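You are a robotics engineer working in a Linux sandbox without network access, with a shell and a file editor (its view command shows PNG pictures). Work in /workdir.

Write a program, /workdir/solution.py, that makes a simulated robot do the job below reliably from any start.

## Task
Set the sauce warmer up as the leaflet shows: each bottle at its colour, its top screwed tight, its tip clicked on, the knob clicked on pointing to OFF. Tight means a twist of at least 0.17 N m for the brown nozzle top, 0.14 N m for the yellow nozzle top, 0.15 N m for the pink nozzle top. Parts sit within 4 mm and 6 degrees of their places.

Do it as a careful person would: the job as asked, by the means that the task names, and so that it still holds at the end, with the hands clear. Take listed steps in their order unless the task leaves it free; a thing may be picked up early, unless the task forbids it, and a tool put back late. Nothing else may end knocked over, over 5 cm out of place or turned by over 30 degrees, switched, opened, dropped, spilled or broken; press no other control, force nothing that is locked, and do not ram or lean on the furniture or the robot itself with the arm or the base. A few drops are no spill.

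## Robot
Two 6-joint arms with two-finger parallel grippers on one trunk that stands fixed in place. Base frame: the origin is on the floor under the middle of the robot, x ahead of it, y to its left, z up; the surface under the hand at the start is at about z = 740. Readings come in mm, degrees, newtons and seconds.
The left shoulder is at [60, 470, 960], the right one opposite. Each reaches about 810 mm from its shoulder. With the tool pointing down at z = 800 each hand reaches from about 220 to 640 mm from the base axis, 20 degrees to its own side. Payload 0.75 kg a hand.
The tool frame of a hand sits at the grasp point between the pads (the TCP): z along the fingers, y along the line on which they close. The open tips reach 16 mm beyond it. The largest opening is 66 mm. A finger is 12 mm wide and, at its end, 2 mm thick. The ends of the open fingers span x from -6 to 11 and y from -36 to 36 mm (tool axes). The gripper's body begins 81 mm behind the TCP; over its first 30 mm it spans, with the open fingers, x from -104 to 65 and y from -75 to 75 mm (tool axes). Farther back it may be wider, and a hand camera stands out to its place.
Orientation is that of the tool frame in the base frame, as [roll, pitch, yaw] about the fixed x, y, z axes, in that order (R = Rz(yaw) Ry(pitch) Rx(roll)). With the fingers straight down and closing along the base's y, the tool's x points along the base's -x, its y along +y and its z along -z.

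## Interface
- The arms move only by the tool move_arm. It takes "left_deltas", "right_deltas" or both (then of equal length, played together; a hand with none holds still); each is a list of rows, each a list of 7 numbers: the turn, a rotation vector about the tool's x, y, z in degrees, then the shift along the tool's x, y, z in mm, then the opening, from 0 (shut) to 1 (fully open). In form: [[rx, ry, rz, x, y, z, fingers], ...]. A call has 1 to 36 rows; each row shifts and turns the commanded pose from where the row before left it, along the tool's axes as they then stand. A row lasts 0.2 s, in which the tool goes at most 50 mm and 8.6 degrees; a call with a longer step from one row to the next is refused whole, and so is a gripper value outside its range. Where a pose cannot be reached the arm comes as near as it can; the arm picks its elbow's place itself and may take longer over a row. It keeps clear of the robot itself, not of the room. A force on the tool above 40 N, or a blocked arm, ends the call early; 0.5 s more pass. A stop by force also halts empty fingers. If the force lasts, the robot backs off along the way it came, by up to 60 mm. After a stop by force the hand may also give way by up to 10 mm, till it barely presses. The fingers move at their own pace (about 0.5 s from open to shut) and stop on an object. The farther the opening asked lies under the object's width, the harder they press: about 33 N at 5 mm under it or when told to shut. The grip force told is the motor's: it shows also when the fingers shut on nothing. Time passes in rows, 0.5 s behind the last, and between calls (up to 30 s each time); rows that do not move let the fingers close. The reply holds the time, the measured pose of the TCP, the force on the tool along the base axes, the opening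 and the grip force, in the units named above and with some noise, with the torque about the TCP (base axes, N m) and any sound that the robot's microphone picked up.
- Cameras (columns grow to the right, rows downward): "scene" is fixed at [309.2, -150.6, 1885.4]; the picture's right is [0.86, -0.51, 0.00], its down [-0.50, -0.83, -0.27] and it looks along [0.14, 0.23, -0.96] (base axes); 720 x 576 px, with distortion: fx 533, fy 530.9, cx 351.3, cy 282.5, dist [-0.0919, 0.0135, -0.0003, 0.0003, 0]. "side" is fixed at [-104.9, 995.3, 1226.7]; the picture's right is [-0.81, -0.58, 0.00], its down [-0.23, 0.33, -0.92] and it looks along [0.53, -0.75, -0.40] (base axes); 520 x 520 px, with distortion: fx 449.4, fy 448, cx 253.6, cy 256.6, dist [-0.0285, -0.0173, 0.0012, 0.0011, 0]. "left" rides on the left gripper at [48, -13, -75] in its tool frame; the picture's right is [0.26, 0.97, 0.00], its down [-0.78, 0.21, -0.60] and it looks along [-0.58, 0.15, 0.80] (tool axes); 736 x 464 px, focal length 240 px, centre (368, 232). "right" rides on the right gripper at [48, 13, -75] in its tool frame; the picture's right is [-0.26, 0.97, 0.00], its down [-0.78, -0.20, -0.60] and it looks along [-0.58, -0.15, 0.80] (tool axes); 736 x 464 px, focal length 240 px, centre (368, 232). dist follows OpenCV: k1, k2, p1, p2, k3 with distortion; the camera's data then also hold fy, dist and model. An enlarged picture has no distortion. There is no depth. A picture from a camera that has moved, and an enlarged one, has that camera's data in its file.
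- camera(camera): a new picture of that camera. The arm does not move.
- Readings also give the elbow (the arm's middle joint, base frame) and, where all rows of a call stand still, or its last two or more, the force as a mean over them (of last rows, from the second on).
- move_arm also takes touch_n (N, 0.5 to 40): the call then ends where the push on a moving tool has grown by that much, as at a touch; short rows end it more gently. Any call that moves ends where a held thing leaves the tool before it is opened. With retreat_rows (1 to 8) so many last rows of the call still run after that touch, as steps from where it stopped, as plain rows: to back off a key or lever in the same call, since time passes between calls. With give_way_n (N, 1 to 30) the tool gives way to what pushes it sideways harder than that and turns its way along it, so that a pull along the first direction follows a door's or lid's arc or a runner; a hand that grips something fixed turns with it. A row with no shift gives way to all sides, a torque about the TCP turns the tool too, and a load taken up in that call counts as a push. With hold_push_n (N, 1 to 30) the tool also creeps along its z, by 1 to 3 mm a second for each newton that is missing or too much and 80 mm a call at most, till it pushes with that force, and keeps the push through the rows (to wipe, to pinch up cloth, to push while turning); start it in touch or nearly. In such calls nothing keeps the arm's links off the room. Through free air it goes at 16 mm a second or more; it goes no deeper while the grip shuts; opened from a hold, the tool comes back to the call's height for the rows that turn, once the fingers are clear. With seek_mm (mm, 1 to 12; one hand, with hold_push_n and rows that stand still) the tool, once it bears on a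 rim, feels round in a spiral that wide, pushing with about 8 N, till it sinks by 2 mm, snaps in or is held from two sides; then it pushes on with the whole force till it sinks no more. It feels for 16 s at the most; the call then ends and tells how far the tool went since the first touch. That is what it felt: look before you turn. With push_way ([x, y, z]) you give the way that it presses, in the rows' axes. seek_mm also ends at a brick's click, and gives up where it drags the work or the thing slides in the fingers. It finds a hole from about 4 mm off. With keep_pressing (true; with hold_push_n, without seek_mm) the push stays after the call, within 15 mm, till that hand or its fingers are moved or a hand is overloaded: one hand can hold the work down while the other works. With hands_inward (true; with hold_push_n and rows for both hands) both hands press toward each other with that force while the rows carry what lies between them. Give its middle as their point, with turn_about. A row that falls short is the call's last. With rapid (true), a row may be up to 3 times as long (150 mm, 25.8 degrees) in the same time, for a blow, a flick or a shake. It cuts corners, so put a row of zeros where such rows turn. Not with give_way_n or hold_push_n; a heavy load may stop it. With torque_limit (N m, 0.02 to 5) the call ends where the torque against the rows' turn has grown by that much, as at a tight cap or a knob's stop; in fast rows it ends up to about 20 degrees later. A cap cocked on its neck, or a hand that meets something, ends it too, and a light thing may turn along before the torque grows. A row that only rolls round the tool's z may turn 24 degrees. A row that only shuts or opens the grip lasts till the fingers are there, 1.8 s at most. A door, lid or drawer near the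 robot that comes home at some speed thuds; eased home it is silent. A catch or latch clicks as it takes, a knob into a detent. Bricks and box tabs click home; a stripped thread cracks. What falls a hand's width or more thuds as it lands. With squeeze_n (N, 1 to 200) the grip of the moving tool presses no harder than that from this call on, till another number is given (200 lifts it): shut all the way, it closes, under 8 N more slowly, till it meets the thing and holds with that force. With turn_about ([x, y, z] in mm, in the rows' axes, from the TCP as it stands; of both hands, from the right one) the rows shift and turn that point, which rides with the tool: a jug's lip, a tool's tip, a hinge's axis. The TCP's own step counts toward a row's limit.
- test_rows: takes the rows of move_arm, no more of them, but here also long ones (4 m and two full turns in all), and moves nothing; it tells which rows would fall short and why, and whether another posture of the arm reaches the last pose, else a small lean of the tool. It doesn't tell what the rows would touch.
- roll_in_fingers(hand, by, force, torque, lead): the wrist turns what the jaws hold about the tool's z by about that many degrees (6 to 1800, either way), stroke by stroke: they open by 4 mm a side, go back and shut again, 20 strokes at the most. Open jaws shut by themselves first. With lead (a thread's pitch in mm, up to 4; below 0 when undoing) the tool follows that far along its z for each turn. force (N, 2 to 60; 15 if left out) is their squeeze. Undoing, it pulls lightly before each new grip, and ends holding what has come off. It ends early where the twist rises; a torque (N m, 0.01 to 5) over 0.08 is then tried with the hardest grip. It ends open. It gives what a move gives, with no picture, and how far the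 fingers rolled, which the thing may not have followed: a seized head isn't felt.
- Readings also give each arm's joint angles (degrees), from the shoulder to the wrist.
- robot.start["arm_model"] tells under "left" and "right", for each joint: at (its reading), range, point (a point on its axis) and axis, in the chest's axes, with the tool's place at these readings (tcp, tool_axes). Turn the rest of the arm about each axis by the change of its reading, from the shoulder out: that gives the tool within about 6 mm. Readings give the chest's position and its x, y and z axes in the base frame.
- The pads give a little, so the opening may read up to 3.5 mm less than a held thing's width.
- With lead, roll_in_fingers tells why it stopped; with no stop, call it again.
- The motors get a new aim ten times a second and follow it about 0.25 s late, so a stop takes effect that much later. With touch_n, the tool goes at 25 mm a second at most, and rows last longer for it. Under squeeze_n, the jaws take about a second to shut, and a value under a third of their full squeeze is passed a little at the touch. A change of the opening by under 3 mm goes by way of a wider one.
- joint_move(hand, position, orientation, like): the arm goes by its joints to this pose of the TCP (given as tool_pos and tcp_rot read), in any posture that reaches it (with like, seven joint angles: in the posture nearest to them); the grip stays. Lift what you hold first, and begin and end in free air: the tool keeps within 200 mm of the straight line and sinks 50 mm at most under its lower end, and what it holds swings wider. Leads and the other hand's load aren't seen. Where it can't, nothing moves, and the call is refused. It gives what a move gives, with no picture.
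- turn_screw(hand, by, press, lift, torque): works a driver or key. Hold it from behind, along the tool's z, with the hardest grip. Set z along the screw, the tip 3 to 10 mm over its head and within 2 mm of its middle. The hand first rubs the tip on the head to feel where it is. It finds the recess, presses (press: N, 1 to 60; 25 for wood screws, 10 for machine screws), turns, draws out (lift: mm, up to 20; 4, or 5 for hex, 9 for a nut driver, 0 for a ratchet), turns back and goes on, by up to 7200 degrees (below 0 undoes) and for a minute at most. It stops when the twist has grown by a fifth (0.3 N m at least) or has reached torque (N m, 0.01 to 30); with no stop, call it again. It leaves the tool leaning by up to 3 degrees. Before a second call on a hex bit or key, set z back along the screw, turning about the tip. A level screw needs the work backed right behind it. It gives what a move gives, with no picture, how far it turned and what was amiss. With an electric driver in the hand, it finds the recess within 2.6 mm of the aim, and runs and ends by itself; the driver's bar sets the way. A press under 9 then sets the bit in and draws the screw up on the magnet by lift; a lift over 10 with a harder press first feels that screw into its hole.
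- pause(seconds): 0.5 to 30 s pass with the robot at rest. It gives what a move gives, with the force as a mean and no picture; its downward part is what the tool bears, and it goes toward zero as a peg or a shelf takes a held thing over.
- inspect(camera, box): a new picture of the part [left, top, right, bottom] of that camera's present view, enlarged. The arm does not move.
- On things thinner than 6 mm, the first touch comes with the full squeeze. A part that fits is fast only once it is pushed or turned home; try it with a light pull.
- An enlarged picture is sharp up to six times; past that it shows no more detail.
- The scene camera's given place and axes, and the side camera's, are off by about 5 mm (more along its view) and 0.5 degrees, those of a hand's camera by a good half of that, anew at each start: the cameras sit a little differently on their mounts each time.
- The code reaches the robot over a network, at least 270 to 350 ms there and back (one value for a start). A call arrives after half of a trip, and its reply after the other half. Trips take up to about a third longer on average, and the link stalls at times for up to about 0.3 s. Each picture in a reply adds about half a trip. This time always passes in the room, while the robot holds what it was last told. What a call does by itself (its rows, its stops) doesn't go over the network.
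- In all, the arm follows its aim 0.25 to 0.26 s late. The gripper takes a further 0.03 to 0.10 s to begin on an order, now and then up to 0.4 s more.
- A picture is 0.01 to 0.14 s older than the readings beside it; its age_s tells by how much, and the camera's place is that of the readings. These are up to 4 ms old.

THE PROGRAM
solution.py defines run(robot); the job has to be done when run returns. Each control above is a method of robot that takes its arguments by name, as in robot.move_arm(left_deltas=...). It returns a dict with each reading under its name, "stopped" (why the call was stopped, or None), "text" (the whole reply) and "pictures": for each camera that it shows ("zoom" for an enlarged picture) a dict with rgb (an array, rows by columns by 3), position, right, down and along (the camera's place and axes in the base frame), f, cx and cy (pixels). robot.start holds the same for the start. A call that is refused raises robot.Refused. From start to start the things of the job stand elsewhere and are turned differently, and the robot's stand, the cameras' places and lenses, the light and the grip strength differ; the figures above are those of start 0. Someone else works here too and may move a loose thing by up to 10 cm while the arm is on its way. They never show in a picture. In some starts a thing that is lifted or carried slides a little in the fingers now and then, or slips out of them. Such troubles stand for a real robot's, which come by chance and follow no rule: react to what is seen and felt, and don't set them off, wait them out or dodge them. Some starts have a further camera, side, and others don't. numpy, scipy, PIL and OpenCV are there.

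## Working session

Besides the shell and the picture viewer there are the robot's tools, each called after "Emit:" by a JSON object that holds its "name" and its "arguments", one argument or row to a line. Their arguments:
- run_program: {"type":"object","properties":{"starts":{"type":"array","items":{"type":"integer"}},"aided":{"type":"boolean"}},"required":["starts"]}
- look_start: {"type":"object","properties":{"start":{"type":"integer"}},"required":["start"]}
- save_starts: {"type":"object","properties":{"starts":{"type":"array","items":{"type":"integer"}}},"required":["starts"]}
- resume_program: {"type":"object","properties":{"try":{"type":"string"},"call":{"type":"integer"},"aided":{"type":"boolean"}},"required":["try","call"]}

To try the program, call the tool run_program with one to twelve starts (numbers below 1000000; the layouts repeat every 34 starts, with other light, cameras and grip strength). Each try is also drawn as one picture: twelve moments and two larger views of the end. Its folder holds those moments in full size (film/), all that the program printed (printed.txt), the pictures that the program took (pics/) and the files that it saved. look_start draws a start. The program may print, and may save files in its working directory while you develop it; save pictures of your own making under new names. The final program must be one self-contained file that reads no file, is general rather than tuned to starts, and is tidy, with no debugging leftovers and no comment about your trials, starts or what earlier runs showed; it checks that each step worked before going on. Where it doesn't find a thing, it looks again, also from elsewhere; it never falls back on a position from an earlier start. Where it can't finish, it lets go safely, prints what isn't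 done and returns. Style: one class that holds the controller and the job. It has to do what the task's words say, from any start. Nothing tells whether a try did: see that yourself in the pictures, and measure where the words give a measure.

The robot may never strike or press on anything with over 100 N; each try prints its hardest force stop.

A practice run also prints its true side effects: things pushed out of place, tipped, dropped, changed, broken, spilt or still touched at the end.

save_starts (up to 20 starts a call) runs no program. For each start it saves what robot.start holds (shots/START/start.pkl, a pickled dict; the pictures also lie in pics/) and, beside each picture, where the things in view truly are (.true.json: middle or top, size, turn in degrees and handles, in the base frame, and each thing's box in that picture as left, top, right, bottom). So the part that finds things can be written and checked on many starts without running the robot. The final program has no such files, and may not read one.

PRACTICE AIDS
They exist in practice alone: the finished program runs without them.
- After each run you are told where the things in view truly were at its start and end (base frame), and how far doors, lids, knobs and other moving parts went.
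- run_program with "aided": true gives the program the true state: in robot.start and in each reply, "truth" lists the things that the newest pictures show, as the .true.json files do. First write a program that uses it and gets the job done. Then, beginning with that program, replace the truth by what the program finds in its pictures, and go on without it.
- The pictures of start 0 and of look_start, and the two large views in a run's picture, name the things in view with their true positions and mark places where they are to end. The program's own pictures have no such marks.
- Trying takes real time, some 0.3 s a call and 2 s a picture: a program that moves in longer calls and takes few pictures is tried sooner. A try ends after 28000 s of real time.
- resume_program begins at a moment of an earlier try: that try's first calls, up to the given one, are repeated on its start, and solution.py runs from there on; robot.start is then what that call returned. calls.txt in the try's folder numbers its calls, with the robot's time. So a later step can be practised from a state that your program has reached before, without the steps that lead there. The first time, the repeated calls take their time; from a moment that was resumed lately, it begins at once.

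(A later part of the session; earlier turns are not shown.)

```bash
cd /workdir && ls -la . src tools && wc -l src/*.py
```

```text
.:
total 44
drwxr-xr-x  9 agent agent 4096 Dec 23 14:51 .
drwxr-xr-x 22 root  root  4096 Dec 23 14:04 ..
drwxr-xr-x  2 agent agent 4096 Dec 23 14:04 pics
drwxr-xr-x  7 agent agent 4096 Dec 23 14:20 runs
drwxr-xr-x 36 agent agent 4096 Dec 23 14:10 shots
-rw-r--r--  1 agent agent  288 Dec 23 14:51 solution.py
drwxr-xr-x  3 agent agent 4096 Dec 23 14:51 src
drwxr-xr-x  3 agent agent 4096 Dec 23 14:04 start0
drwxr-xr-x  3 agent agent 4096 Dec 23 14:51 tools
drwxr-xr-x  2 agent agent 4096 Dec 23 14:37 view

src:
total 76
drwxr-xr-x 3 agent agent  4096 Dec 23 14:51 .
drwxr-xr-x 9 agent agent  4096 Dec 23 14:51 ..
drwxr-xr-x 2 agent agent  4096 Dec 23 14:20 __pycache__
-rw-r--r-- 1 agent agent  3817 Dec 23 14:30 a_kin.py
-rw-r--r-- 1 agent agent  5559 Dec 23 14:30 b_shape.py
-rw-r--r-- 1 agent agent  7223 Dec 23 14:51 c_parts.py
-rw-r--r-- 1 agent agent 12956 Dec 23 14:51 d_see.py
-rw-r--r-- 1 agent agent 11220 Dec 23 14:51 e_ctrl.py
-rw-r--r-- 1 agent agent 13707 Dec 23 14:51 f_look.py

tools:
total 64
drwxr-xr-x 3 agent agent 4096 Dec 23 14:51 .
drwxr-xr-x 9 agent agent 4096 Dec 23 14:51 ..
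drwxr-xr-x 2 agent agent 4096 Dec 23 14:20 __pycache__
-rw-r--r-- 1 agent agent 2444 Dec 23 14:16 boxfit.py
-rw-r--r-- 1 agent agent 4019 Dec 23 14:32 bundle.py
-rw-r--r-- 1 agent agent 1956 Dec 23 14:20 dev.py
-rw-r--r-- 1 agent agent 1918 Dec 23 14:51 devjob.py
-rw-r--r-- 1 agent agent 2794 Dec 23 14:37 f1.py
-rw-r--r-- 1 agent agent 1866 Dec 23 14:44 f2.py
-rw-r--r-- 1 agent agent 6503 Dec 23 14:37 geo.py
-rw-r--r-- 1 agent agent 1643 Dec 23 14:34 kinfit.py
-rw-r--r-- 1 agent agent  841 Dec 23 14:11 mont.py
-rw-r--r-- 1 agent agent 1185 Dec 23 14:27 ortho0.py
-rw-r--r-- 1 agent agent 1442 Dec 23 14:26 servo.py
-rw-r--r-- 1 agent agent  294 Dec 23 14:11 truth.py
  112 src/a_kin.py
  116 src/b_shape.py
  149 src/c_parts.py
  248 src/d_see.py
  204 src/e_ctrl.py
  238 src/f_look.py
 1067 total
```

```bash
cd /workdir && cat src/a_kin.py src/b_shape.py src/c_parts.py
```

```text
import itertools
import math
from types import SimpleNamespace

import cv2
import numpy as np
from scipy.optimize import least_squares
from scipy.spatial import ConvexHull
from scipy.spatial.transform import Rotation

# ----------------------------------------------------------------------------------------------
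# Poses (4 x 4, mm) and the arm's kinematics (joint angles in radians, the left arm unmirrored)
# ----------------------------------------------------------------------------------------------
HANDS = ("left", "right")
SHOULDER = {"left": np.array([60.0, 470.0, 960.0]), "right": np.array([60.0, -470.0, 960.0])}
UPPER_ARM, UPPER_BEND, FOREARM, HAND_LENGTH = 305.85, math.radians(11.23), 300.0, 199.8
JOINT_LOW = np.radians([-170, -100, 6, -170, -100, -170])
JOINT_HIGH = np.radians([170, 69, 172, 170, 123, 170])
FULL_OPENING = 66.0
UP = np.array([0.0, 0.0, 1.0])
DEG = math.pi / 180


def unit(v):
    return v / np.maximum(np.linalg.norm(v, axis=-1, keepdims=True), 1e-12)


def wrap(angle, period=2 * math.pi):
    return (angle + period / 2) % period - period / 2


def rot(vector):
    return cv2.Rodrigues(np.asarray(vector, float))[0]


def rotvec(matrix):
    return Rotation.from_matrix(matrix).as_rotvec()


def rot_y(angle):
    c, s = math.cos(angle), math.sin(angle)
    return np.array([[c, 0, s], [0, 1, 0], [-s, 0, c]])


def rot_z(angle):
    c, s = math.cos(angle), math.sin(angle)
    return np.array([[c, -s, 0], [s, c, 0], [0, 0, 1]])


def pose(position=(0, 0, 0), rotation=None):
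    T = np.eye(4)
    T[:3, 3] = position
    if rotation is not None:
        T[:3, :3] = rotation
    return T


def inv(T):
    return pose(-T[:3, :3].T @ T[:3, 3], T[:3, :3].T)


def apply(T, points):
    return np.asarray(points, float) @ T[:3, :3].T + T[:3, 3]


def shifted(T, by):
    return pose(T[:3, 3] + by, T[:3, :3])


def yaw_of(T):
    return math.atan2(T[1, 0], T[0, 0])


def forward(hand, q, with_axes=False):
    """Tool pose for joint angles; with_axes also gives each joint's axis and a point on it."""
    waist = rot_z(q[0])
    elbow = SHOULDER[hand] + UPPER_ARM * (waist @ rot_y(q[1] + UPPER_BEND))[:, 2]
    fore = waist @ rot_y(q[1] + q[2]) @ rot_z(q[3])
    wrist = elbow + FOREARM * fore[:, 2]
    tool = fore @ rot_y(q[4]) @ rot_z(q[5])
    T = pose(wrist + HAND_LENGTH * tool[:, 2], tool)
    if not with_axes:
        return T
    axes = np.array([UP, waist[:, 1], waist[:, 1], fore[:, 2], fore[:, 1], tool[:, 2]])
    return T, axes, np.array([SHOULDER[hand], SHOULDER[hand], elbow, wrist, wrist, wrist])


def jacobian(hand, q):
    T, axes, points = forward(hand, q, True)
    return np.vstack([np.cross(axes, T[:3, 3] - points).T, axes.T])


def inverse(hand, T):
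    """Joint angles (elbow up, wrist bent down) for a tool pose, or None when out of reach."""
    wrist = T[:3, 3] - HAND_LENGTH * T[:3, 2] - SHOULDER[hand]
    cosine = (wrist @ wrist - UPPER_ARM ** 2 - FOREARM ** 2) / (2 * UPPER_ARM * FOREARM)
    if abs(cosine) > 1:
        return None
    bend = math.acos(cosine)
    lean = math.atan2(math.hypot(wrist[0], wrist[1]), wrist[2])
    lean -= math.atan2(FOREARM * math.sin(bend), UPPER_ARM + FOREARM * cosine)
    q = [math.atan2(wrist[1], wrist[0]), lean - UPPER_BEND, bend + UPPER_BEND]
    R = (rot_z(q[0]) @ rot_y(q[1] + q[2])).T @ T[:3, :3]
    return np.array(q + [math.atan2(R[1, 2], R[0, 2]), math.acos(np.clip(R[2, 2], -1, 1)),
                         math.atan2(R[2, 1], -R[2, 0])])


def tool_down(heading, tilt=0.0, towards=None):
    """Tool axes with the fingers down and the camera looking along `heading`; with `tilt` the
    fingers point out by that much in the direction `towards`."""
    towards = heading if towards is None else towards
    return rot_z(towards) @ rot_y(-tilt) @ rot_z(heading - towards) @ rot_y(math.pi)
from a_kin import *  #DEV


# ----------------------------------------------------------------------------------------------
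# Shapes. An edge sample is a row: point, tangent and the normals of the two faces that meet there.
# ----------------------------------------------------------------------------------------------
def circle(radius, count, x=0.0, y=0.0):
    """Points and tangents round a circle, anticlockwise."""
    a = (np.arange(count) + 0.5) * 2 * math.pi / count
    return np.c_[x + radius * np.cos(a), y + radius * np.sin(a), -np.sin(a), np.cos(a)]


def rectangle(length, width, counts, x=0.0, y=0.0, corner=2.0):
    """Points and tangents along the straight sides of a rectangle, anticlockwise."""
    sides = []
    for k, (along, across) in enumerate([(length, width), (width, length)] * 2):
        s = (np.arange(counts[k % 2]) + 0.5) / counts[k % 2] - 0.5
        t = rot_z(k * math.pi / 2)[:2, 0]
        points = np.outer(s * (along - 2 * corner), t) + np.array([t[1], -t[0]]) * across / 2
        sides.append(np.c_[points + [x, y], np.tile(t, (len(s), 1))])
    return np.vstack(sides)


def level(outline, z):
    return np.c_[outline[:, :2], np.full(len(outline), float(z))]


def rim(outline, z, above=90.0, below=0.0):
    """A level edge; above and below are the elevations of its faces' normals (180: a hole)."""
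    out = np.c_[outline[:, 3], -outline[:, 2], np.zeros(len(outline))]
    normals = [out * math.cos(a * DEG) + UP * math.sin(a * DEG) for a in (above, below)]
    return np.hstack([level(outline, z), level(outline[:, 2:], 0)] + normals)


def line(start, end, count, normal, other):
    start, end = np.array(start, float), np.array(end, float)
    points = start + np.outer((np.arange(count) + 0.5) / count, end - start)
    return np.c_[points, np.tile(np.r_[unit(end - start), normal, other], (count, 1))]


def posts(length, width, low, high, count, x=0.0):
    """The four upright edges of a box."""
    return np.vstack([line([x + i * length / 2, j * width / 2, low],
                           [x + i * length / 2, j * width / 2, high], count, [i, 0, 0], [0, j, 0])
                      for i in (-1, 1) for j in (-1, 1)])


def moved_edges(T, edges):
    turned = (edges.reshape(-1, 3) @ T[:3, :3].T).reshape(-1, 12)
    turned[:, :3] += T[:3, 3]
    return turned


def grid(*values):
    return np.array(list(itertools.product(*values)), float)


def shape(edges, solids, profile=()):
    """A shape from its edge samples and the corner points of its convex pieces."""
    corners = np.vstack(solids)
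    planes = [np.unique(ConvexHull(s).equations.round(5), axis=0) for s in solids]
    middle = (corners.min(0) + corners.max(0)) / 2
    return SimpleNamespace(edges=np.vstack(edges), planes=planes, solids=solids, corners=corners,
                           profile=np.array(profile, float), middle=middle,
                           height=corners[:, 2].max(),
                           radius=np.linalg.norm(corners[:, :2], axis=1).max(),
                           bound=np.linalg.norm(corners - middle, axis=1).max())


def turned(profile, pieces, counts, edges=(), solids=()):
    """A shape turned from (radius, height) pairs; pieces are the profile's convex stretches."""
    steps = np.diff(profile, axis=0)
    slopes = np.r_[-90, np.degrees(np.arctan2(-steps[:, 0], steps[:, 1])), 90]
    rims = [rim(circle(r, n), z, slopes[k + 1], slopes[k])
            for k, ((r, z), n) in enumerate(zip(profile, counts)) if n]
    hulls = [np.vstack([level(circle(r, 16), z) for r, z in profile[a:b + 1]]) for a, b in pieces]
    return shape(rims + list(edges), hulls + list(solids), profile)


def outline_from(body, eye):
    """Edge samples as seen from eye, those of a turned shape's flanks included: points, tangents,
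    outward directions, which face the eye and which lie on the silhouette."""
    E = body.edges
    to_eye = unit(eye - E[:, :3])
    first, second = (np.sum(E[:, k:k + 3] * to_eye, axis=1) > 0 for k in (6, 9))
    parts = [(E[:, :3], E[:, 3:6], E[:, 6:9] + E[:, 9:], first | second, first ^ second)]
    for (r0, z0), (r1, z1) in zip(body.profile, body.profile[1:]):
        count = int(min(16, (z1 - z0) // 1.6))
        if not count:
            continue
        cosine = (r0 + (eye[2] - z0) * (r1 - r0) / (z1 - z0)) / (math.hypot(*eye[:2]) + 1e-9)
        for side in (-1, 1):
            a = math.atan2(eye[1], eye[0]) + side * math.acos(np.clip(cosine, -1, 1))
            out = rot_z(a)[:, 0]
            L = line(out * r0 + UP * z0, out * r1 + UP * z1, count, out, out)
            seen = np.full(count, abs(cosine) < 0.9)
            parts.append((L[:, :3], L[:, 3:6], L[:, 6:9], seen, seen))
    return [np.concatenate(column) for column in zip(*parts)]


def hidden(body, points, eye, margin):
    """Which points the body, grown by margin, hides from the eye (all in the body's frame)."""
    result = np.zeros(len(points), bool)
    for planes in body.planes:
        at_point = points @ planes[:, :3].T + planes[:, 3] - margin
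        at_eye = planes[:, :3] @ eye + planes[:, 3] - margin
        crossing = at_point / (at_point - at_eye + 1e-9)
        enter = np.where(at_point > 0, np.where(at_eye > 0, 2.0, crossing), 0.0).max(1)
        leave = np.where((at_point <= 0) & (at_eye > 0), crossing, 1.0).min(1)
        result |= enter < leave
    return result


def distance(body, points):
    """About how far points (in the body's frame) lie outside the body."""
    return np.min([(points @ p[:, :3].T + p[:, 3]).max(1) for p in body.planes], axis=0)
from b_shape import *  #DEV


# ----------------------------------------------------------------------------------------------
# The parts, each in its own frame with the origin under its middle. The housing's x runs toward
# the knob and its y toward OFF; the knob's y is its pointer.
# ----------------------------------------------------------------------------------------------
TABLE = 740.0
COLOURS = ("brown", "yellow", "pink")
TIGHT = {"brown": 0.17, "yellow": 0.14, "pink": 0.15}
WELL = np.array([-32.3, 5.9, 20.0])
SHAFT = np.array([119.1, 6.0, 87.0])
HOLE_PITCH = 71.0
NO_POINTS = np.zeros((0, 3))


def described(body, core=NO_POINTS, ring=NO_POINTS, period=None):
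    """Adds points that show the part's colour (core), points beside it that don't (ring), and
    the turn after which it looks the same again (None: it is round)."""
    body.core, body.ring, body.period = core, ring, period
    return body


def housing_shape():
    x, y, _ = WELL
    edges = [rim(rectangle(311.6, 131.4, (36, 18)), 83.7),
             rim(rectangle(226.2, 95.2, (28, 14), x, y), 83.7, below=180),
             rim(rectangle(311.6, 131.4, (16, 8)), 20, above=0),
             rim(circle(7.1, 12, *SHAFT[:2]), 87), posts(311.6, 131.4, 20, 83.7, 7)]
    edges += [rim(rectangle(69, 14.4, (5, 2), -35 + 71.4 * k, -53), 83.7, below=90)
              for k in (-1, 0, 1)]
    walls = [grid((-156, 156), (-66, y - 48), (0, 83.7)), grid((-156, 156), (y + 48, 66), (0, 83.7)),
             grid((-156, x - 113), (-66, 66), (0, 83.7)), grid((x + 113, 156), (-66, 66), (0, 83.7))]
    core = np.vstack([grid((92, 120, 147), (-52, -38, 52), (83.7,)),
                      grid((-130, -80, -30, 20), (60,), (83.7,))])
    return described(shape(edges, walls), core, period=2 * math.pi)


def pan_shape():
    edges = [rim(rectangle(222.8, 92.8, (30, 12), corner=10), 83),
             rim(rectangle(223.5, 93, (12, 5), corner=10), 0, above=0, below=-90),
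             rim(rectangle(220.4, 89.8, (16, 6), corner=10), 1.2, above=180, below=90)]
    walls = [grid((-111.4, 111.4), (45 * s, 46.4 * s), (0, 83)) for s in (-1, 1)]
    walls += [grid((110 * s, 111.4 * s), (-46.4, 46.4), (0, 83)) for s in (-1, 1)]
    return described(shape(edges, walls + [grid((-111, 111), (-46, 46), (0, 1.2))]), period=math.pi)


def plate_shape():
    edges = [rim(rectangle(231.8, 97.9, (24, 10)), 12.2),
             rim(rectangle(231.8, 97.9, (12, 6)), 8.5, above=0, below=-90)]
    edges += [rim(circle(27.1, 24, k * HOLE_PITCH), 12.2, below=180) for k in (-1, 0, 1)]
    solids = [grid((-116, 116), (-49, 49), (8.5, 12.2))]
    for x in (-113.3, 113.3):
        edges += [rim(rectangle(4.6, 31.4, (1, 6), x, corner=1), 32), posts(4.6, 31.4, 12, 32, 3, x)]
        solids.append(grid((x - 2.3, x + 2.3), (-15.7, 15.7), (12, 32)))
    core = grid((-104, -36, 36, 104), (-36, 36), (12.2,))
    ring = np.vstack([grid((-71, 0, 71), (0,), (12.2,)), grid((-60, 60), (-68, 68), (12.2,))])
    return described(shape(edges, solids), core, ring, math.pi)


def leaflet_shape():
    sheet = pose([0, -96, 4.5], rot([60.1 * DEG, 0, 0]))
    edges = [rim(rectangle(421, 300, (30, 20), 0, 150), 0, below=90),
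             rim(rectangle(159, 65, (24, 12), 101, 43), 0, below=90)]
    solid = np.vstack([apply(sheet, grid((-210, 210), (0, 300), (0,))),
                       grid((-210, 210), (-96, 96), (0,))])
    core = apply(sheet, grid((150, 176), (18, 68), (0.5,)))
    return described(shape([moved_edges(sheet, e) for e in edges], [solid]), core,
                     period=2 * math.pi)


def bottle_shape():
    body = turned([(25.9, 0), (25.9, 123), (15.9, 136.5), (15.9, 148.5)], [(0, 2), (2, 3)],
                  [24, 32, 0, 48])
    return described(body, grid((0,), (-17, 0, 17), (25, 70, 112)), grid((0,), (-35, 35), (40, 110)))


def top_shape():
    body = turned([(19.9, 0), (19.9, 16), (8.8, 16), (4.2, 32), (3.1, 32), (3.1, 41.5)],
                  [(0, 1), (2, 3), (4, 5)], [32, 48, 16, 0, 0, 12])
    return described(body, level(circle(13, 8), 12), grid((-8, 8), (-27, 27), (8,)))


def tip_shape():
    body = turned([(6.75, 0), (6.75, 14), (5.1, 18.8)], [(0, 2)], [24, 16, 24])
    return described(body, level(circle(2.5, 4), 11), grid((-3, 3), (-13, 13), (10,)))


def knob_shape():
    body = turned([(16.9, 0), (16.9, 7.5), (15.6, 12)], [(0, 2)], [32, 32, 24],
                  [rim(rectangle(9.6, 28, (4, 12)), 25.5), posts(9.6, 28, 12, 25.5, 3),
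                   rim(rectangle(3, 11, (2, 8), 0, 7.5, 0), 26, below=90)],
                  [grid((-4.8, 4.8), (-14, 14), (12, 25.5))])
    return described(body, level(circle(11, 8), 8), level(circle(26, 8), 8), 2 * math.pi)


SHAPES = {"housing": housing_shape(), "leaflet": leaflet_shape(), "pan": pan_shape(),
          "plate": plate_shape(), "bottle": bottle_shape(), "top": top_shape(),
          "tip": tip_shape(), "knob": knob_shape()}


def kind_of(name):
    return name.split()[-1]


def shape_of(name):
    return SHAPES[kind_of(name)]


def colour_of(name):
    return {"housing": "red", "leaflet": "red", "plate": "black", "knob": "black",
            "pan": None}.get(name, name.split()[0])


# ----------------------------------------------------------------------------------------------
# The hand, in the tool's frame
# ----------------------------------------------------------------------------------------------
MOUNT = {"left": pose([48, -12.7, -75], rot(np.radians([-31.146, -23.976, 72.432]))),
         "right": pose([48, 12.7, -75], rot(np.radians([-25.673, -33.356, 100.788])))}


def fingers_shape(opening):
    edges, solids = [], []
    for s in (-1, 1):
        def at(x, out, z):
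            return [x, s * (opening / 2 + out), z]
        inward = [0, -s, 0]
        edges += [line(at(-2.2, 0.6, 16.7), at(8.6, 0.6, 16.7), 10, inward, [0, 0, 1]),
                  line(at(-2.2, 0.6, 16.7), at(-20.4, 5.6, -34.8), 16, inward, [-1, 0, 0]),
                  line(at(8.6, 0.6, 16.7), at(15.4, 7.3, -34.8), 8, inward, [1, 0, 0]),
                  line(at(7.7, 2.8, 16.7), at(18.2, 25.1, -34.8), 16, [1, 0, 0], [0, s, 0])]
        solids.append(np.array([at(-2.2, 0.6, 16.7), at(8.6, 0.6, 16.7), at(7.7, 2.8, 16.7),
                                at(-28, 10, -60), at(18.5, 11, -60), at(23, 35, -60),
                                at(-25, 33, -60)]))
    return shape(edges, solids)


def hand_balls(opening):
    """Balls (x, y, z, radius) that cover the fingers, the gripper's body and its two cameras."""
    balls = [[x, s * (opening / 2 + out), z, radius] for s in (-1, 1)
             for xs, out, z, radius in (((-1, 3, 7), 1.5, 14, 2), ((-3, 2, 7), 4, 6, 3.5),
                                        ((-5, 1, 7), 7, -4, 5.5), ((-9, 0, 8), 11, -18, 8),
                                        ((-13, -2, 9), 15, -34, 10), ((-19, -4, 11), 20, -52, 13),
                                        ((-14, 10), 20, -72, 15))
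             for x in xs]
    return np.vstack([balls, grid((-18, 4, 26), (-61, -40, -20, 0, 20, 40, 61), (-95,), (16,)),
                      grid((54,), (-13, 13), (-82,), (15,)),
                      grid((-50, -82), (-10, 10), (-116,), (24,)),
                      grid((0,), (0,), (-135, -170, -200), (38,))])
```

```bash
cd /workdir && cat src/d_see.py src/e_ctrl.py
```

```text
from c_parts import *  #DEV


# ----------------------------------------------------------------------------------------------
# Pictures
# ----------------------------------------------------------------------------------------------
def make_view(picture, white):
    axes = np.c_[picture["right"], picture["down"], picture["along"]]
    return SimpleNamespace(image=picture["rgb"].astype(np.float32) / np.float32(white),
                           f=float(picture["f"]), fy=float(picture.get("fy", picture["f"])),
                           cx=float(picture["cx"]) - 0.5, cy=float(picture["cy"]) - 0.5,
                           dist=[float(k) for k in picture.get("dist", ())][:2], layers={},
                           told=pose(picture["position"], Rotation.from_matrix(axes).as_matrix()))


def white_of(picture):
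    """The colour cast of a camera, from the bright and nearly grey pixels of a whole picture."""
    pixels = picture["rgb"].reshape(-1, 3).astype(float) + 1
    pixels = pixels[(pixels.min(1) > 0.55 * pixels.max(1)) & (pixels.max(1) < 248)]
    pixels = pixels[pixels[:, 1] >= np.percentile(pixels[:, 1], 75)]
    return np.median(pixels / pixels[:, :1], axis=0)


def project(view, points):
    """Pixels of points given in the camera's frame; what lies behind it falls far outside."""
    depth = np.maximum(points[..., 2], 1.0)
    x, y = points[..., 0] / depth, points[..., 1] / depth
    if view.dist:
        r2 = np.minimum(x * x + y * y, 1.5)
        gain = 1 + r2 * (view.dist[0] + view.dist[1] * r2)
        x, y = x * gain, y * gain
    return np.stack([view.f * x + view.cx, view.fy * y + view.cy], axis=-1)


def sample(image, pixels):
    return cv2.remap(image, pixels.astype(np.float32, copy=False), None, cv2.INTER_LINEAR)


def nudged(T, step, about):
    """T after a turn step[:3] about the point `about` and a shift step[3:], in its own axes."""
    R = rot(step[:3])
    return T @ pose(about + step[3:] - R @ about, R)


def visible_edges(view, body, T, blockers):
    """The body's edge samples that the picture shows. T and the blockers' poses are in the
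    camera's frame. Gives the points, their pixels and outward normals there, and the silhouette."""
    eye = inv(T)[:3, 3]
    points, tangents, outward, seen, silhouette = outline_from(body, eye)
    placed = apply(T, points)
    pixels = project(view, placed)
    seen = seen & ~hidden(body, points, eye, -0.3)
    whole = max(seen.sum(), 1)
    seen &= np.all((pixels > 3) & (pixels < np.array(view.image.shape[1::-1]) - 4), axis=1)
    for other, where, margin in blockers:
        back = inv(where)
        seen[seen] = ~hidden(other, apply(back, placed[seen]), back[:3, 3], margin)
    along = unit(project(view, apply(T, points + 0.1 * tangents)) - pixels)
    normals = along[:, ::-1] * [1, -1]
    away = project(view, apply(T, points + 0.1 * outward)) - pixels
    normals *= np.where(np.sum(normals * away, axis=1) < 0, -1, 1)[:, None]
    return SimpleNamespace(points=points[seen], tangents=tangents[seen], pixels=pixels[seen],
                           normals=normals[seen], silhouette=silhouette[seen],
                           index=np.flatnonzero(seen),  #DEV
                           share=seen.sum() / whole)


def contrast(change, brightness):
    """How strong a colour change is, with a change of hue counting more than one of shade."""
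    relative = change / (brightness + 25)
    shade = relative.mean(-1, keepdims=True)
    return np.sqrt(shade[..., 0] ** 2 + 3 * np.sum((relative - shade) ** 2, axis=-1))


def edge_peaks(view, seen, reach, stride):
    """Places (pixels along the normal) and strengths of the picture's edges near each sample."""
    steps = np.arange(-math.ceil(reach / stride) - 3, math.ceil(reach / stride) + 4) * stride
    pixels = seen.pixels[:, None] + steps[:, None] * seen.normals[:, None]
    side = (seen.normals[:, ::-1] * [stride, -stride])[:, None]
    colours = sum(sample(view.image, pixels + k * side) for k in (-1.5, -0.5, 0.5, 1.5)) / 4
    change = colours[:, 2:] - colours[:, :-2]
    strength = contrast(change, cv2.blur(colours, (5, 1))[:, 1:-1])[:, 1:-1]
    size = contrast(change, colours.mean(1, keepdims=True))
    before, here, after = size[:, :-2], size[:, 1:-1], size[:, 2:]
    peak = (here > before) & (here >= after)
    shift = 0.5 * (after - before) / np.maximum(2 * here - before - after, 1e-6)
    inside = np.all((pixels > 2) & (pixels < np.array(view.image.shape[1::-1]) - 3), axis=2)
    strength = strength ** 2 / (strength ** 2 + 0.07 ** 2) * (0.7 + np.minimum(strength, 0.3))
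    return steps[2:-2] + np.where(peak, shift, 0) * stride, strength * (peak & inside[:, 2:-2])


def fit_edges(view, body, T, spread, reach, blockers=(), prior=None):
    """Fits the body's pose in the camera's frame to the picture's edges, starting from T.
    spread: how far each of the six pose values may stray from prior; reach: how far to look (mm).
    Gives the pose, what the picture tells of it (information matrix) and the share of edges met."""
    prior = T if prior is None else prior
    scale = view.f / max(apply(T, body.middle)[2], 40.0)
    stride = float(np.clip(scale / 6, 1, 2))
    fine = max(0.7, 0.17 * scale)
    result = SimpleNamespace(pose=T, information=np.zeros((6, 6)), support=0.0, share=0.0)
    for width in np.geomspace(max(reach * scale / 2, 2 * fine), fine, 4):
        seen = visible_edges(view, body, T, blockers)
        if len(seen.points) < 12:
            return result
        places, strengths = edge_peaks(view, seen, 2.5 * width + 2, stride)
        rows = np.arange(len(places))
        for _ in range(4):
            def offsets(step):
                pixels = project(view, apply(nudged(T, step, body.middle), seen.points))
                return np.sum((pixels - seen.pixels) * seen.normals, axis=1)
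            now = offsets(np.zeros(6))
            J = np.stack([(offsets(step) - now) * 1e4 for step in np.eye(6) * 1e-4], axis=1)
            likely = strengths * np.exp(-0.5 * ((places - now[:, None]) / width) ** 2)
            best = likely.argmax(1)
            weights = likely[rows, best]
            information = J.T @ (J * weights[:, None]) / (2 * width) ** 2
            back = inv(T) @ prior
            to_prior = np.r_[rotvec(back[:3, :3]), apply(back, body.middle) - body.middle]
            pull = J.T @ (weights * (places[rows, best] - now)) / (2 * width) ** 2
            T = nudged(T, np.linalg.solve(information + np.diag(spread ** -2.0),
                                          pull + to_prior / spread ** 2), body.middle)
    return SimpleNamespace(pose=T, information=information, support=float(weights.mean()),
                           seen=seen, weights=weights, found=seen.pixels + seen.normals * places[rows, best][:, None],  #DEV
                           share=seen.share)


def edge_field(image, blur):
    """For each pixel the direction of the edges near it, as the cosine and sine of twice the angle;
    a clean edge gives about 1."""
    smooth = cv2.GaussianBlur(image, (0, 0), 0.7)
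    slopes = []
    for dx in (1, 0):
        relative = cv2.Sobel(smooth, cv2.CV_32F, dx, 1 - dx, scale=0.25) / (smooth + 25)
        shade = relative.mean(2, keepdims=True)
        slopes.append(0.58 * shade + 1.7 * (relative - shade))
    gx, gy = slopes
    field = np.dstack([np.sum(gx * gx - gy * gy, axis=2), np.sum(2 * gx * gy, axis=2)])
    size = np.linalg.norm(field, axis=2)
    field /= (cv2.dilate(size, np.ones((3, 3))) + 0.06 ** 2)[..., None]
    return cv2.GaussianBlur(field, (0, 0), blur) * math.hypot(blur, 1)


def placed_at(poses, points):
    """Points under many poses at once: poses x points x 3."""
    poses = poses.astype(np.float32)
    return np.float32(points) @ poses[:, :3, :3].transpose(0, 2, 1) + poses[:, None, :3, 3]


def edge_match(view, field, poses, points, tangents):
    """How well each edge sample meets an edge of the picture, under each pose; also its pixel."""
    pixels = project(view, placed_at(poses, points))
    along = project(view, placed_at(poses, points + tangents)) - pixels
    x, y = along[..., 0], along[..., 1]
    found = sample(field, pixels)
    match = (found[..., 0] * (y * y - x * x) - found[..., 1] * 2 * x * y) / (x * x + y * y + 1e-9)
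    return np.clip(match, -0.3, 1), pixels


def reduced(view, factor):
    """The same view with a smaller picture."""
    if factor >= 1:
        return view
    image = cv2.resize(view.image, None, fx=factor, fy=factor, interpolation=cv2.INTER_AREA)
    return SimpleNamespace(**{**vars(view), "image": image, "f": view.f * factor,
                              "fy": view.fy * factor, "cx": (view.cx + 0.5) * factor - 0.5,
                              "cy": (view.cy + 0.5) * factor - 0.5})


def colour_map(image, colour):
    """How much each pixel looks like a part of this colour, from 0 to 1."""
    hue, saturation, value = cv2.split(cv2.cvtColor(image + 3, cv2.COLOR_RGB2HSV))
    if colour == "black":
        coarse = cv2.resize(value, (32, 24), interpolation=cv2.INTER_AREA)
        around = cv2.resize(cv2.dilate(coarse, np.ones((5, 5))), value.shape[::-1])
        return np.clip((0.72 - value / around) / 0.2, 0, 1) * np.clip((0.28 - saturation) / 0.12, 0, 1)
    middle, width, pale = {"red": (3, 11, 0.2), "brown": (16, 13, 0.1), "yellow": (39, 14, 0.18),
                           "pink": (-19, 14, 0.15)}[colour]
    return (np.clip((width - np.abs(wrap(hue - middle, 360))) / 5, 0, 1)
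            * np.clip((saturation - pale) / 0.15, 0, 1))


def layer(view, zoom, what):
    """The view reduced by about `zoom`, and its edge field (what = None) or a colour's map."""
    step = int(np.clip(round(-2 * math.log2(zoom)), 0, 8))
    if (step, "view") not in view.layers:
        view.layers[step, "view"] = reduced(view, 2 ** (-step / 2))
    small = view.layers[step, "view"]
    if (step, what) not in view.layers:
        view.layers[step, what] = (colour_map(small.image, what) if what
                                   else edge_field(small.image, 1.0))
    return small, view.layers[step, what]


def free_mask(view, blockers):
    """1 where none of the blockers (poses in the camera's frame) covers the picture."""
    mask = np.ones(view.image.shape[:2], np.float32)
    for body, where, _ in blockers:
        for solid in body.solids:
            pixels = np.clip(project(view, apply(where, solid)), -2e4, 2e4).astype(np.int32)
            cv2.fillConvexPoly(mask, cv2.convexHull(pixels), 0)
    return cv2.erode(mask, np.ones((9, 9)))


def rate(view, name, poses, step, blockers=None):
    """How well the part fits the picture at each pose (camera's frame, about `step` mm apart), and
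    how much of it is in view. With blockers the poses lie close together and what hides the part
    is allowed for; without, they may lie anywhere on the table."""
    body, colour = shape_of(name), colour_of(name)
    core, ring = body.core, body.ring
    if blockers is None:
        eye = [400, 0, 500] if body.profile.size else [0, -300, 3000]
        points, tangents, _, seen, silhouette = outline_from(body, np.array(eye, float))
        seen = np.flatnonzero(silhouette if body.profile.size else seen)
        seen = seen[::math.ceil(len(seen) / (16 if body.profile.size else 48))]
        points, tangents, share = points[seen], tangents[seen], 1.0
        depth = np.percentile(np.linalg.norm(poses[:, :3, 3], axis=1), 20) * 0.8
    else:
        T = poses[len(poses) // 2]
        seen = visible_edges(view, body, T, blockers)
        points, tangents, share = seen.points, seen.tangents, seen.share
        depth = max(apply(T, body.middle)[2], 60)
        if len(points) < 10:
            return np.zeros(len(poses)), np.zeros(len(poses))
    zoom = 1.6 * depth / (step * view.f)
    small, field = layer(view, zoom, None)
    free = cv2.resize(view.free, small.image.shape[1::-1], interpolation=cv2.INTER_AREA)
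    match, pixels = edge_match(small, field, poses, points, tangents)
    shown = sample(free, pixels)
    score = np.sum(match * shown, axis=1) / (shown.sum(1) + 2)
    if colour:
        pixels = project(small, placed_at(poses, np.vstack([core, ring])))
        clear = sample(free, pixels)
        tone = sample(layer(view, zoom, colour)[1], pixels) * clear
        inner, outer = (tone[:, part].sum(1) / (clear[:, part].sum(1) + 0.3)
                        for part in (slice(len(core)), slice(len(core), None)))
        weight = 0.55 if body.profile.size else 0.25
        score = (1 - weight) * score + weight * (inner - 0.7 * outer)
    return score, shown.mean(1) * share


def upright(places):
    """Poses on the table from rows of x, y and yaw."""
    poses = np.tile(np.eye(4, dtype=np.float32), (len(places), 1, 1))
    poses[:, :2, 3], poses[:, 2, 3] = places[:, :2], TABLE
    poses[:, 0, 0] = poses[:, 1, 1] = np.cos(places[:, 2])
    poses[:, 1, 0] = np.sin(places[:, 2])
    poses[:, 0, 1] = -poses[:, 1, 0]
    return poses
from d_see import *  #DEV


# ----------------------------------------------------------------------------------------------
# The controller and the job
# ----------------------------------------------------------------------------------------------
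FRICTION = np.radians([0.10, 0.80, 0.35, 0.10, 0.15, 0.18])   # how far a joint trails its command
SAG = np.radians([0.0, -0.6, -0.4, 0.0, 0.0, 0.0])            # command less reading, at rest
STAND_FRONT, STAND_TOP, WALL = 180.0, 835.0, 850.0
TABLE_AREA = ((225, 800), (-560, 800))
PARK = {"left": pose([270, 520, 1090], tool_down(0)), "right": pose([270, -470, 1090], tool_down(0))}
PARTS = (["pan", "plate"] + [f"{colour} {kind}" for kind in ("bottle", "top", "tip")
                             for colour in COLOURS] + ["knob"])


class SauceWarmerJob:
    """Finds the parts, corrects the arms' readings by what the cameras see, and assembles."""

    def __init__(self, robot):
        self.robot = robot
        self.reading = robot.start
        self.white = {camera: white_of(p) for camera, p in robot.start["pictures"].items()}
        self.offsets = {hand: np.zeros(6) for hand in HANDS}        # true less read joint angles
        self.mounts = {camera: np.zeros(6) for camera in HANDS + ("scene",)}
        self.slack = {hand: np.zeros(6) for hand in HANDS}          # friction taken up, per joint
        self.jaws = {hand: FULL_OPENING for hand in HANDS}          # the opening asked for
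        self.where = {}                                             # part: its pose
        self.held = {}                                              # hand: (part, pose in the tool)
        self.fitted = []                                            # parts in the warmer

    # ------------------------------------------------------------------ readings and plain moves
    def joints(self, hand):
        """The arm's true joint angles."""
        read = np.radians(self.reading[hand + "_joint angles"])[[0, 1, 3, 4, 5, 6]]
        read *= [-1, 1, 1, -1, 1, -1] if hand == "left" else 1
        J = jacobian(hand, read)[:3]
        miss = self.reading[hand + "_tool_pos"] - forward(hand, read)[:3, 3]
        return read + J.T @ np.linalg.solve(J @ J.T + 1e3 * np.eye(3), miss) + self.offsets[hand]

    def tool(self, hand):
        return forward(hand, self.joints(hand))

    def opening(self, hand):
        return self.reading[hand + "_opening"]

    def send(self, hand, steps, **options):
        """Plays steps (a turn in degrees and a shift, in the tool's axes); tells why it stopped."""
        rows = [[float(v) for v in step] + [self.jaws[hand] / FULL_OPENING] for step in steps]
        for first in range(0, len(rows), 36):
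            self.reading = self.robot.move_arm(**{hand + "_deltas": rows[first:first + 36]}, **options)
            if self.reading["stopped"]:
                break
        return self.reading["stopped"]

    def follow(self, hand, path, rest=2, **options):
        """Moves through joint angles, a row each, with every joint led by its friction."""
        before = self.joints(hand)
        aims = [forward(hand, before - self.offsets[hand] + SAG + self.slack[hand])]
        for q in path:
            taken_up = 1 - np.exp(-np.abs(q - before) / (0.12 * DEG))
            self.slack[hand] += (FRICTION * np.sign(q - before) - self.slack[hand]) * taken_up
            aims.append(forward(hand, q - self.offsets[hand] + SAG + self.slack[hand]))
            before = q
        steps = []
        for a, b in zip(aims, aims[1:]):
            step = inv(a) @ b
            turn, shift = rotvec(step[:3, :3]), step[:3, 3]
            count = int(max(np.linalg.norm(turn) / (8.5 * DEG), np.linalg.norm(shift) / 49)) + 1
            steps += [np.r_[turn / DEG, rot(-turn * k / count) @ shift] / count for k in range(count)]
        return self.send(hand, steps + [np.zeros(6)] * rest, **options)

    def set_jaws(self, hand, opening, **options):
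        self.jaws[hand] = min(opening, FULL_OPENING)
        self.send(hand, np.zeros((3, 6)), **options)

    @staticmethod
    def straight(hand, start, goal, count):
        """Joint angles along the straight line between two poses (None where out of reach)."""
        turn = rotvec(start[:3, :3].T @ goal[:3, :3])
        return [inverse(hand, pose(start[:3, 3] + s * (goal[:3, 3] - start[:3, 3]),
                                   start[:3, :3] @ rot(s * turn)))
                for s in np.arange(1, count + 1) / count]

    def glide(self, hand, goal, pace=12.0, **options):
        """Moves the tool straight to a pose, `pace` mm a row."""
        start = self.tool(hand)
        step = inv(start) @ goal
        length = max(np.linalg.norm(step[:3, 3]), 150 * np.linalg.norm(rotvec(step[:3, :3])))
        path = self.straight(hand, start, goal, int(length / pace) + 1)
        return self.follow(hand, [q for q in path if q is not None], **options)

    def settle(self, hand, goal, within=0.7, height=2.0, tries=5):
        """Corrects the tool's pose until it reads right, leaving small errors to the light joints."""
        for attempt in range(tries + 1):
            q = self.joints(hand)
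            now = forward(hand, q)
            miss = np.r_[goal[:3, 3] - now[:3, 3], rotvec(goal[:3, :3] @ now[:3, :3].T)]
            self.trace("settle", miss[:3], miss[3:] / DEG)  #DEV
            level_right = abs(miss[2]) < height and np.linalg.norm(miss[3:]) < (0.6 + within / 2) * DEG
            if (level_right and np.linalg.norm(miss[:2]) < within) or attempt == tries:
                break
            weights = np.r_[3, 3, 0.6, [2 / DEG] * 3]
            moving = [0, 3, 4, 5] if level_right and np.linalg.norm(miss[:2]) < 2.5 else list(range(6))
            J = jacobian(hand, q)[:, moving] * weights[:, None]
            q[moving] += np.linalg.solve(J.T @ J + np.eye(len(moving)) * (0.3 / DEG) ** 2,
                                         J.T @ (miss * weights))
            if self.follow(hand, [q], rest=1):
                break
        return np.linalg.norm(miss[:2])

    # ------------------------------------------------------------------ clear paths
    def reach(self, hand, T, bend=28.0):
        """Joint angles for a pose that lies well within the arm's range, else None."""
        q = inverse(hand, T)
        if q is None or q[2] - UPPER_BEND < bend * DEG or q[4] < 14 * DEG:
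            return None
        read = q - self.offsets[hand]
        return q if np.all((read > JOINT_LOW) & (read < JOINT_HIGH)) else None

    def arm_balls(self, hand, q, opening, load=None):
        """Balls round the arm, the hand and its load (a part and its pose in the tool)."""
        T, _, points = forward(hand, q, True)
        balls = hand_balls(opening)
        if load:
            body = shape_of(load[0])
            skin = apply(load[1], np.vstack([body.corners[::2], body.edges[::4, :3]]))
            balls = np.vstack([balls, np.c_[skin, np.ones(len(skin))]])
        forearm = points[2] + np.outer(np.linspace(0, 0.9, 7), points[3] - points[2])
        return np.vstack([np.c_[apply(T, balls[:, :3]), balls[:, 3]], np.c_[forearm, np.full(7, 34)]])

    def clearance(self, balls, ignore=(), where=None):
        """The least gap between balls and the things round them, the table's top aside."""
        points, radii = balls[:, :3], balls[:, 3]
        gap = np.min(np.minimum(np.maximum(points[:, 0] - STAND_FRONT, points[:, 2] - STAND_TOP),
                                WALL - points[:, 0]) - radii)
        for name, T in (where or self.where).items():
            if name not in ignore:
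                body = shape_of(name)
                local = (points - T[:3, 3]) @ T[:3, :3]
                near = np.linalg.norm(local - body.middle, axis=1) - radii - body.bound < min(gap, 60)
                if near.any():
                    gap = min(gap, np.min(distance(body, local[near]) - radii[near]))
        return min(gap, 60.0)

    def raised(self, hand, T, height):
        """The pose lifted to a height, and drawn in toward the shoulder as far as that needs."""
        inward = unit((SHOULDER[hand] - T[:3, 3]) * [1, 1, 0])
        for pull in range(0, 300, 10):
            lifted = shifted(T, UP * max(height - T[2, 3], 0) + inward * pull)
            if height <= T[2, 3] or self.reach(hand, lifted, 20) is not None:
                return lifted
        return T

    def route(self, hand, goal):
        """Joint angles up, across and down to the goal, no higher than it takes to keep clear."""
        start = self.tool(hand)
        opening = max(self.jaws[hand], self.opening(hand))

        def gap_at(q):
            return self.clearance(self.arm_balls(hand, q, opening, self.held.get(hand)))

        ends = [(T[:3, 3], gap_at(q)) for T, q in ((start, self.joints(hand)),
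                                                   (goal, inverse(hand, goal)))]
        best = (-np.inf, None)
        for height in np.arange(min(start[2, 3], goal[2, 3]), 1200, 30):
            first, last = self.raised(hand, start, height), self.raised(hand, goal, height)
            up, down = (self.straight(hand, a, b, int(np.linalg.norm((a - b)[:3, 3]) / 15) + 1)
                        for a, b in ((start, first), (last, goal)))
            if any(q is None for q in up + down):
                continue
            across = inverse(hand, last) - up[-1]
            count = int(np.max(np.abs(across) * [600, 600, 400, 200, 200, 120]) / 15) + 1
            path = up + [up[-1] + across * k / count for k in range(1, count + 1)] + down
            worst = 0.0
            for q in path:
                at = forward(hand, q)[:3, 3]
                wanted = min([25.0] + [min(gap, 8) - 1 + 0.3 * np.linalg.norm((at - end)[:2])
                                       for end, gap in ends])
                worst = min(worst, gap_at(q) - wanted)
                if worst <= best[0]:
                    break
            best = max(best, (worst, path), key=lambda pair: pair[0])
            if worst >= 0:
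                break
        if best[0] < -15:
            raise RuntimeError(f"the {hand} arm has no clear way")
        return np.array([self.joints(hand)] + best[1])

    def travel(self, hand, goal, pace=42.0):
        """Takes the tool to a pose by a clear route, starting and stopping gently."""
        other = HANDS[hand == "left"]
        if goal is not PARK[hand] and np.linalg.norm((self.tool(other) - PARK[other])[:3, 3]) > 60:
            self.travel(other, PARK[other])
        path = self.route(hand, goal)
        poses = [forward(hand, q) for q in path]
        rows = np.cumsum([0] + [max(np.linalg.norm((a - b)[:3, 3]) / pace, 1e-6,
                                    np.linalg.norm(rotvec(a[:3, :3].T @ b[:3, :3])) / (8.2 * DEG))
                                for a, b in zip(poses, poses[1:])])
        count = math.ceil(rows[-1]) + 3
        speeds = np.minimum(1, np.minimum(np.arange(1, count + 1) / 3, np.arange(count, 0, -1) / 4) ** 1.3)
        times = np.cumsum(speeds) / speeds.sum() * rows[-1]
        stopped = self.follow(hand, np.array([np.interp(times, rows, angles) for angles in path.T]).T)
        if stopped:
            raise RuntimeError(f"the {hand} arm was stopped: {stopped}")
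```

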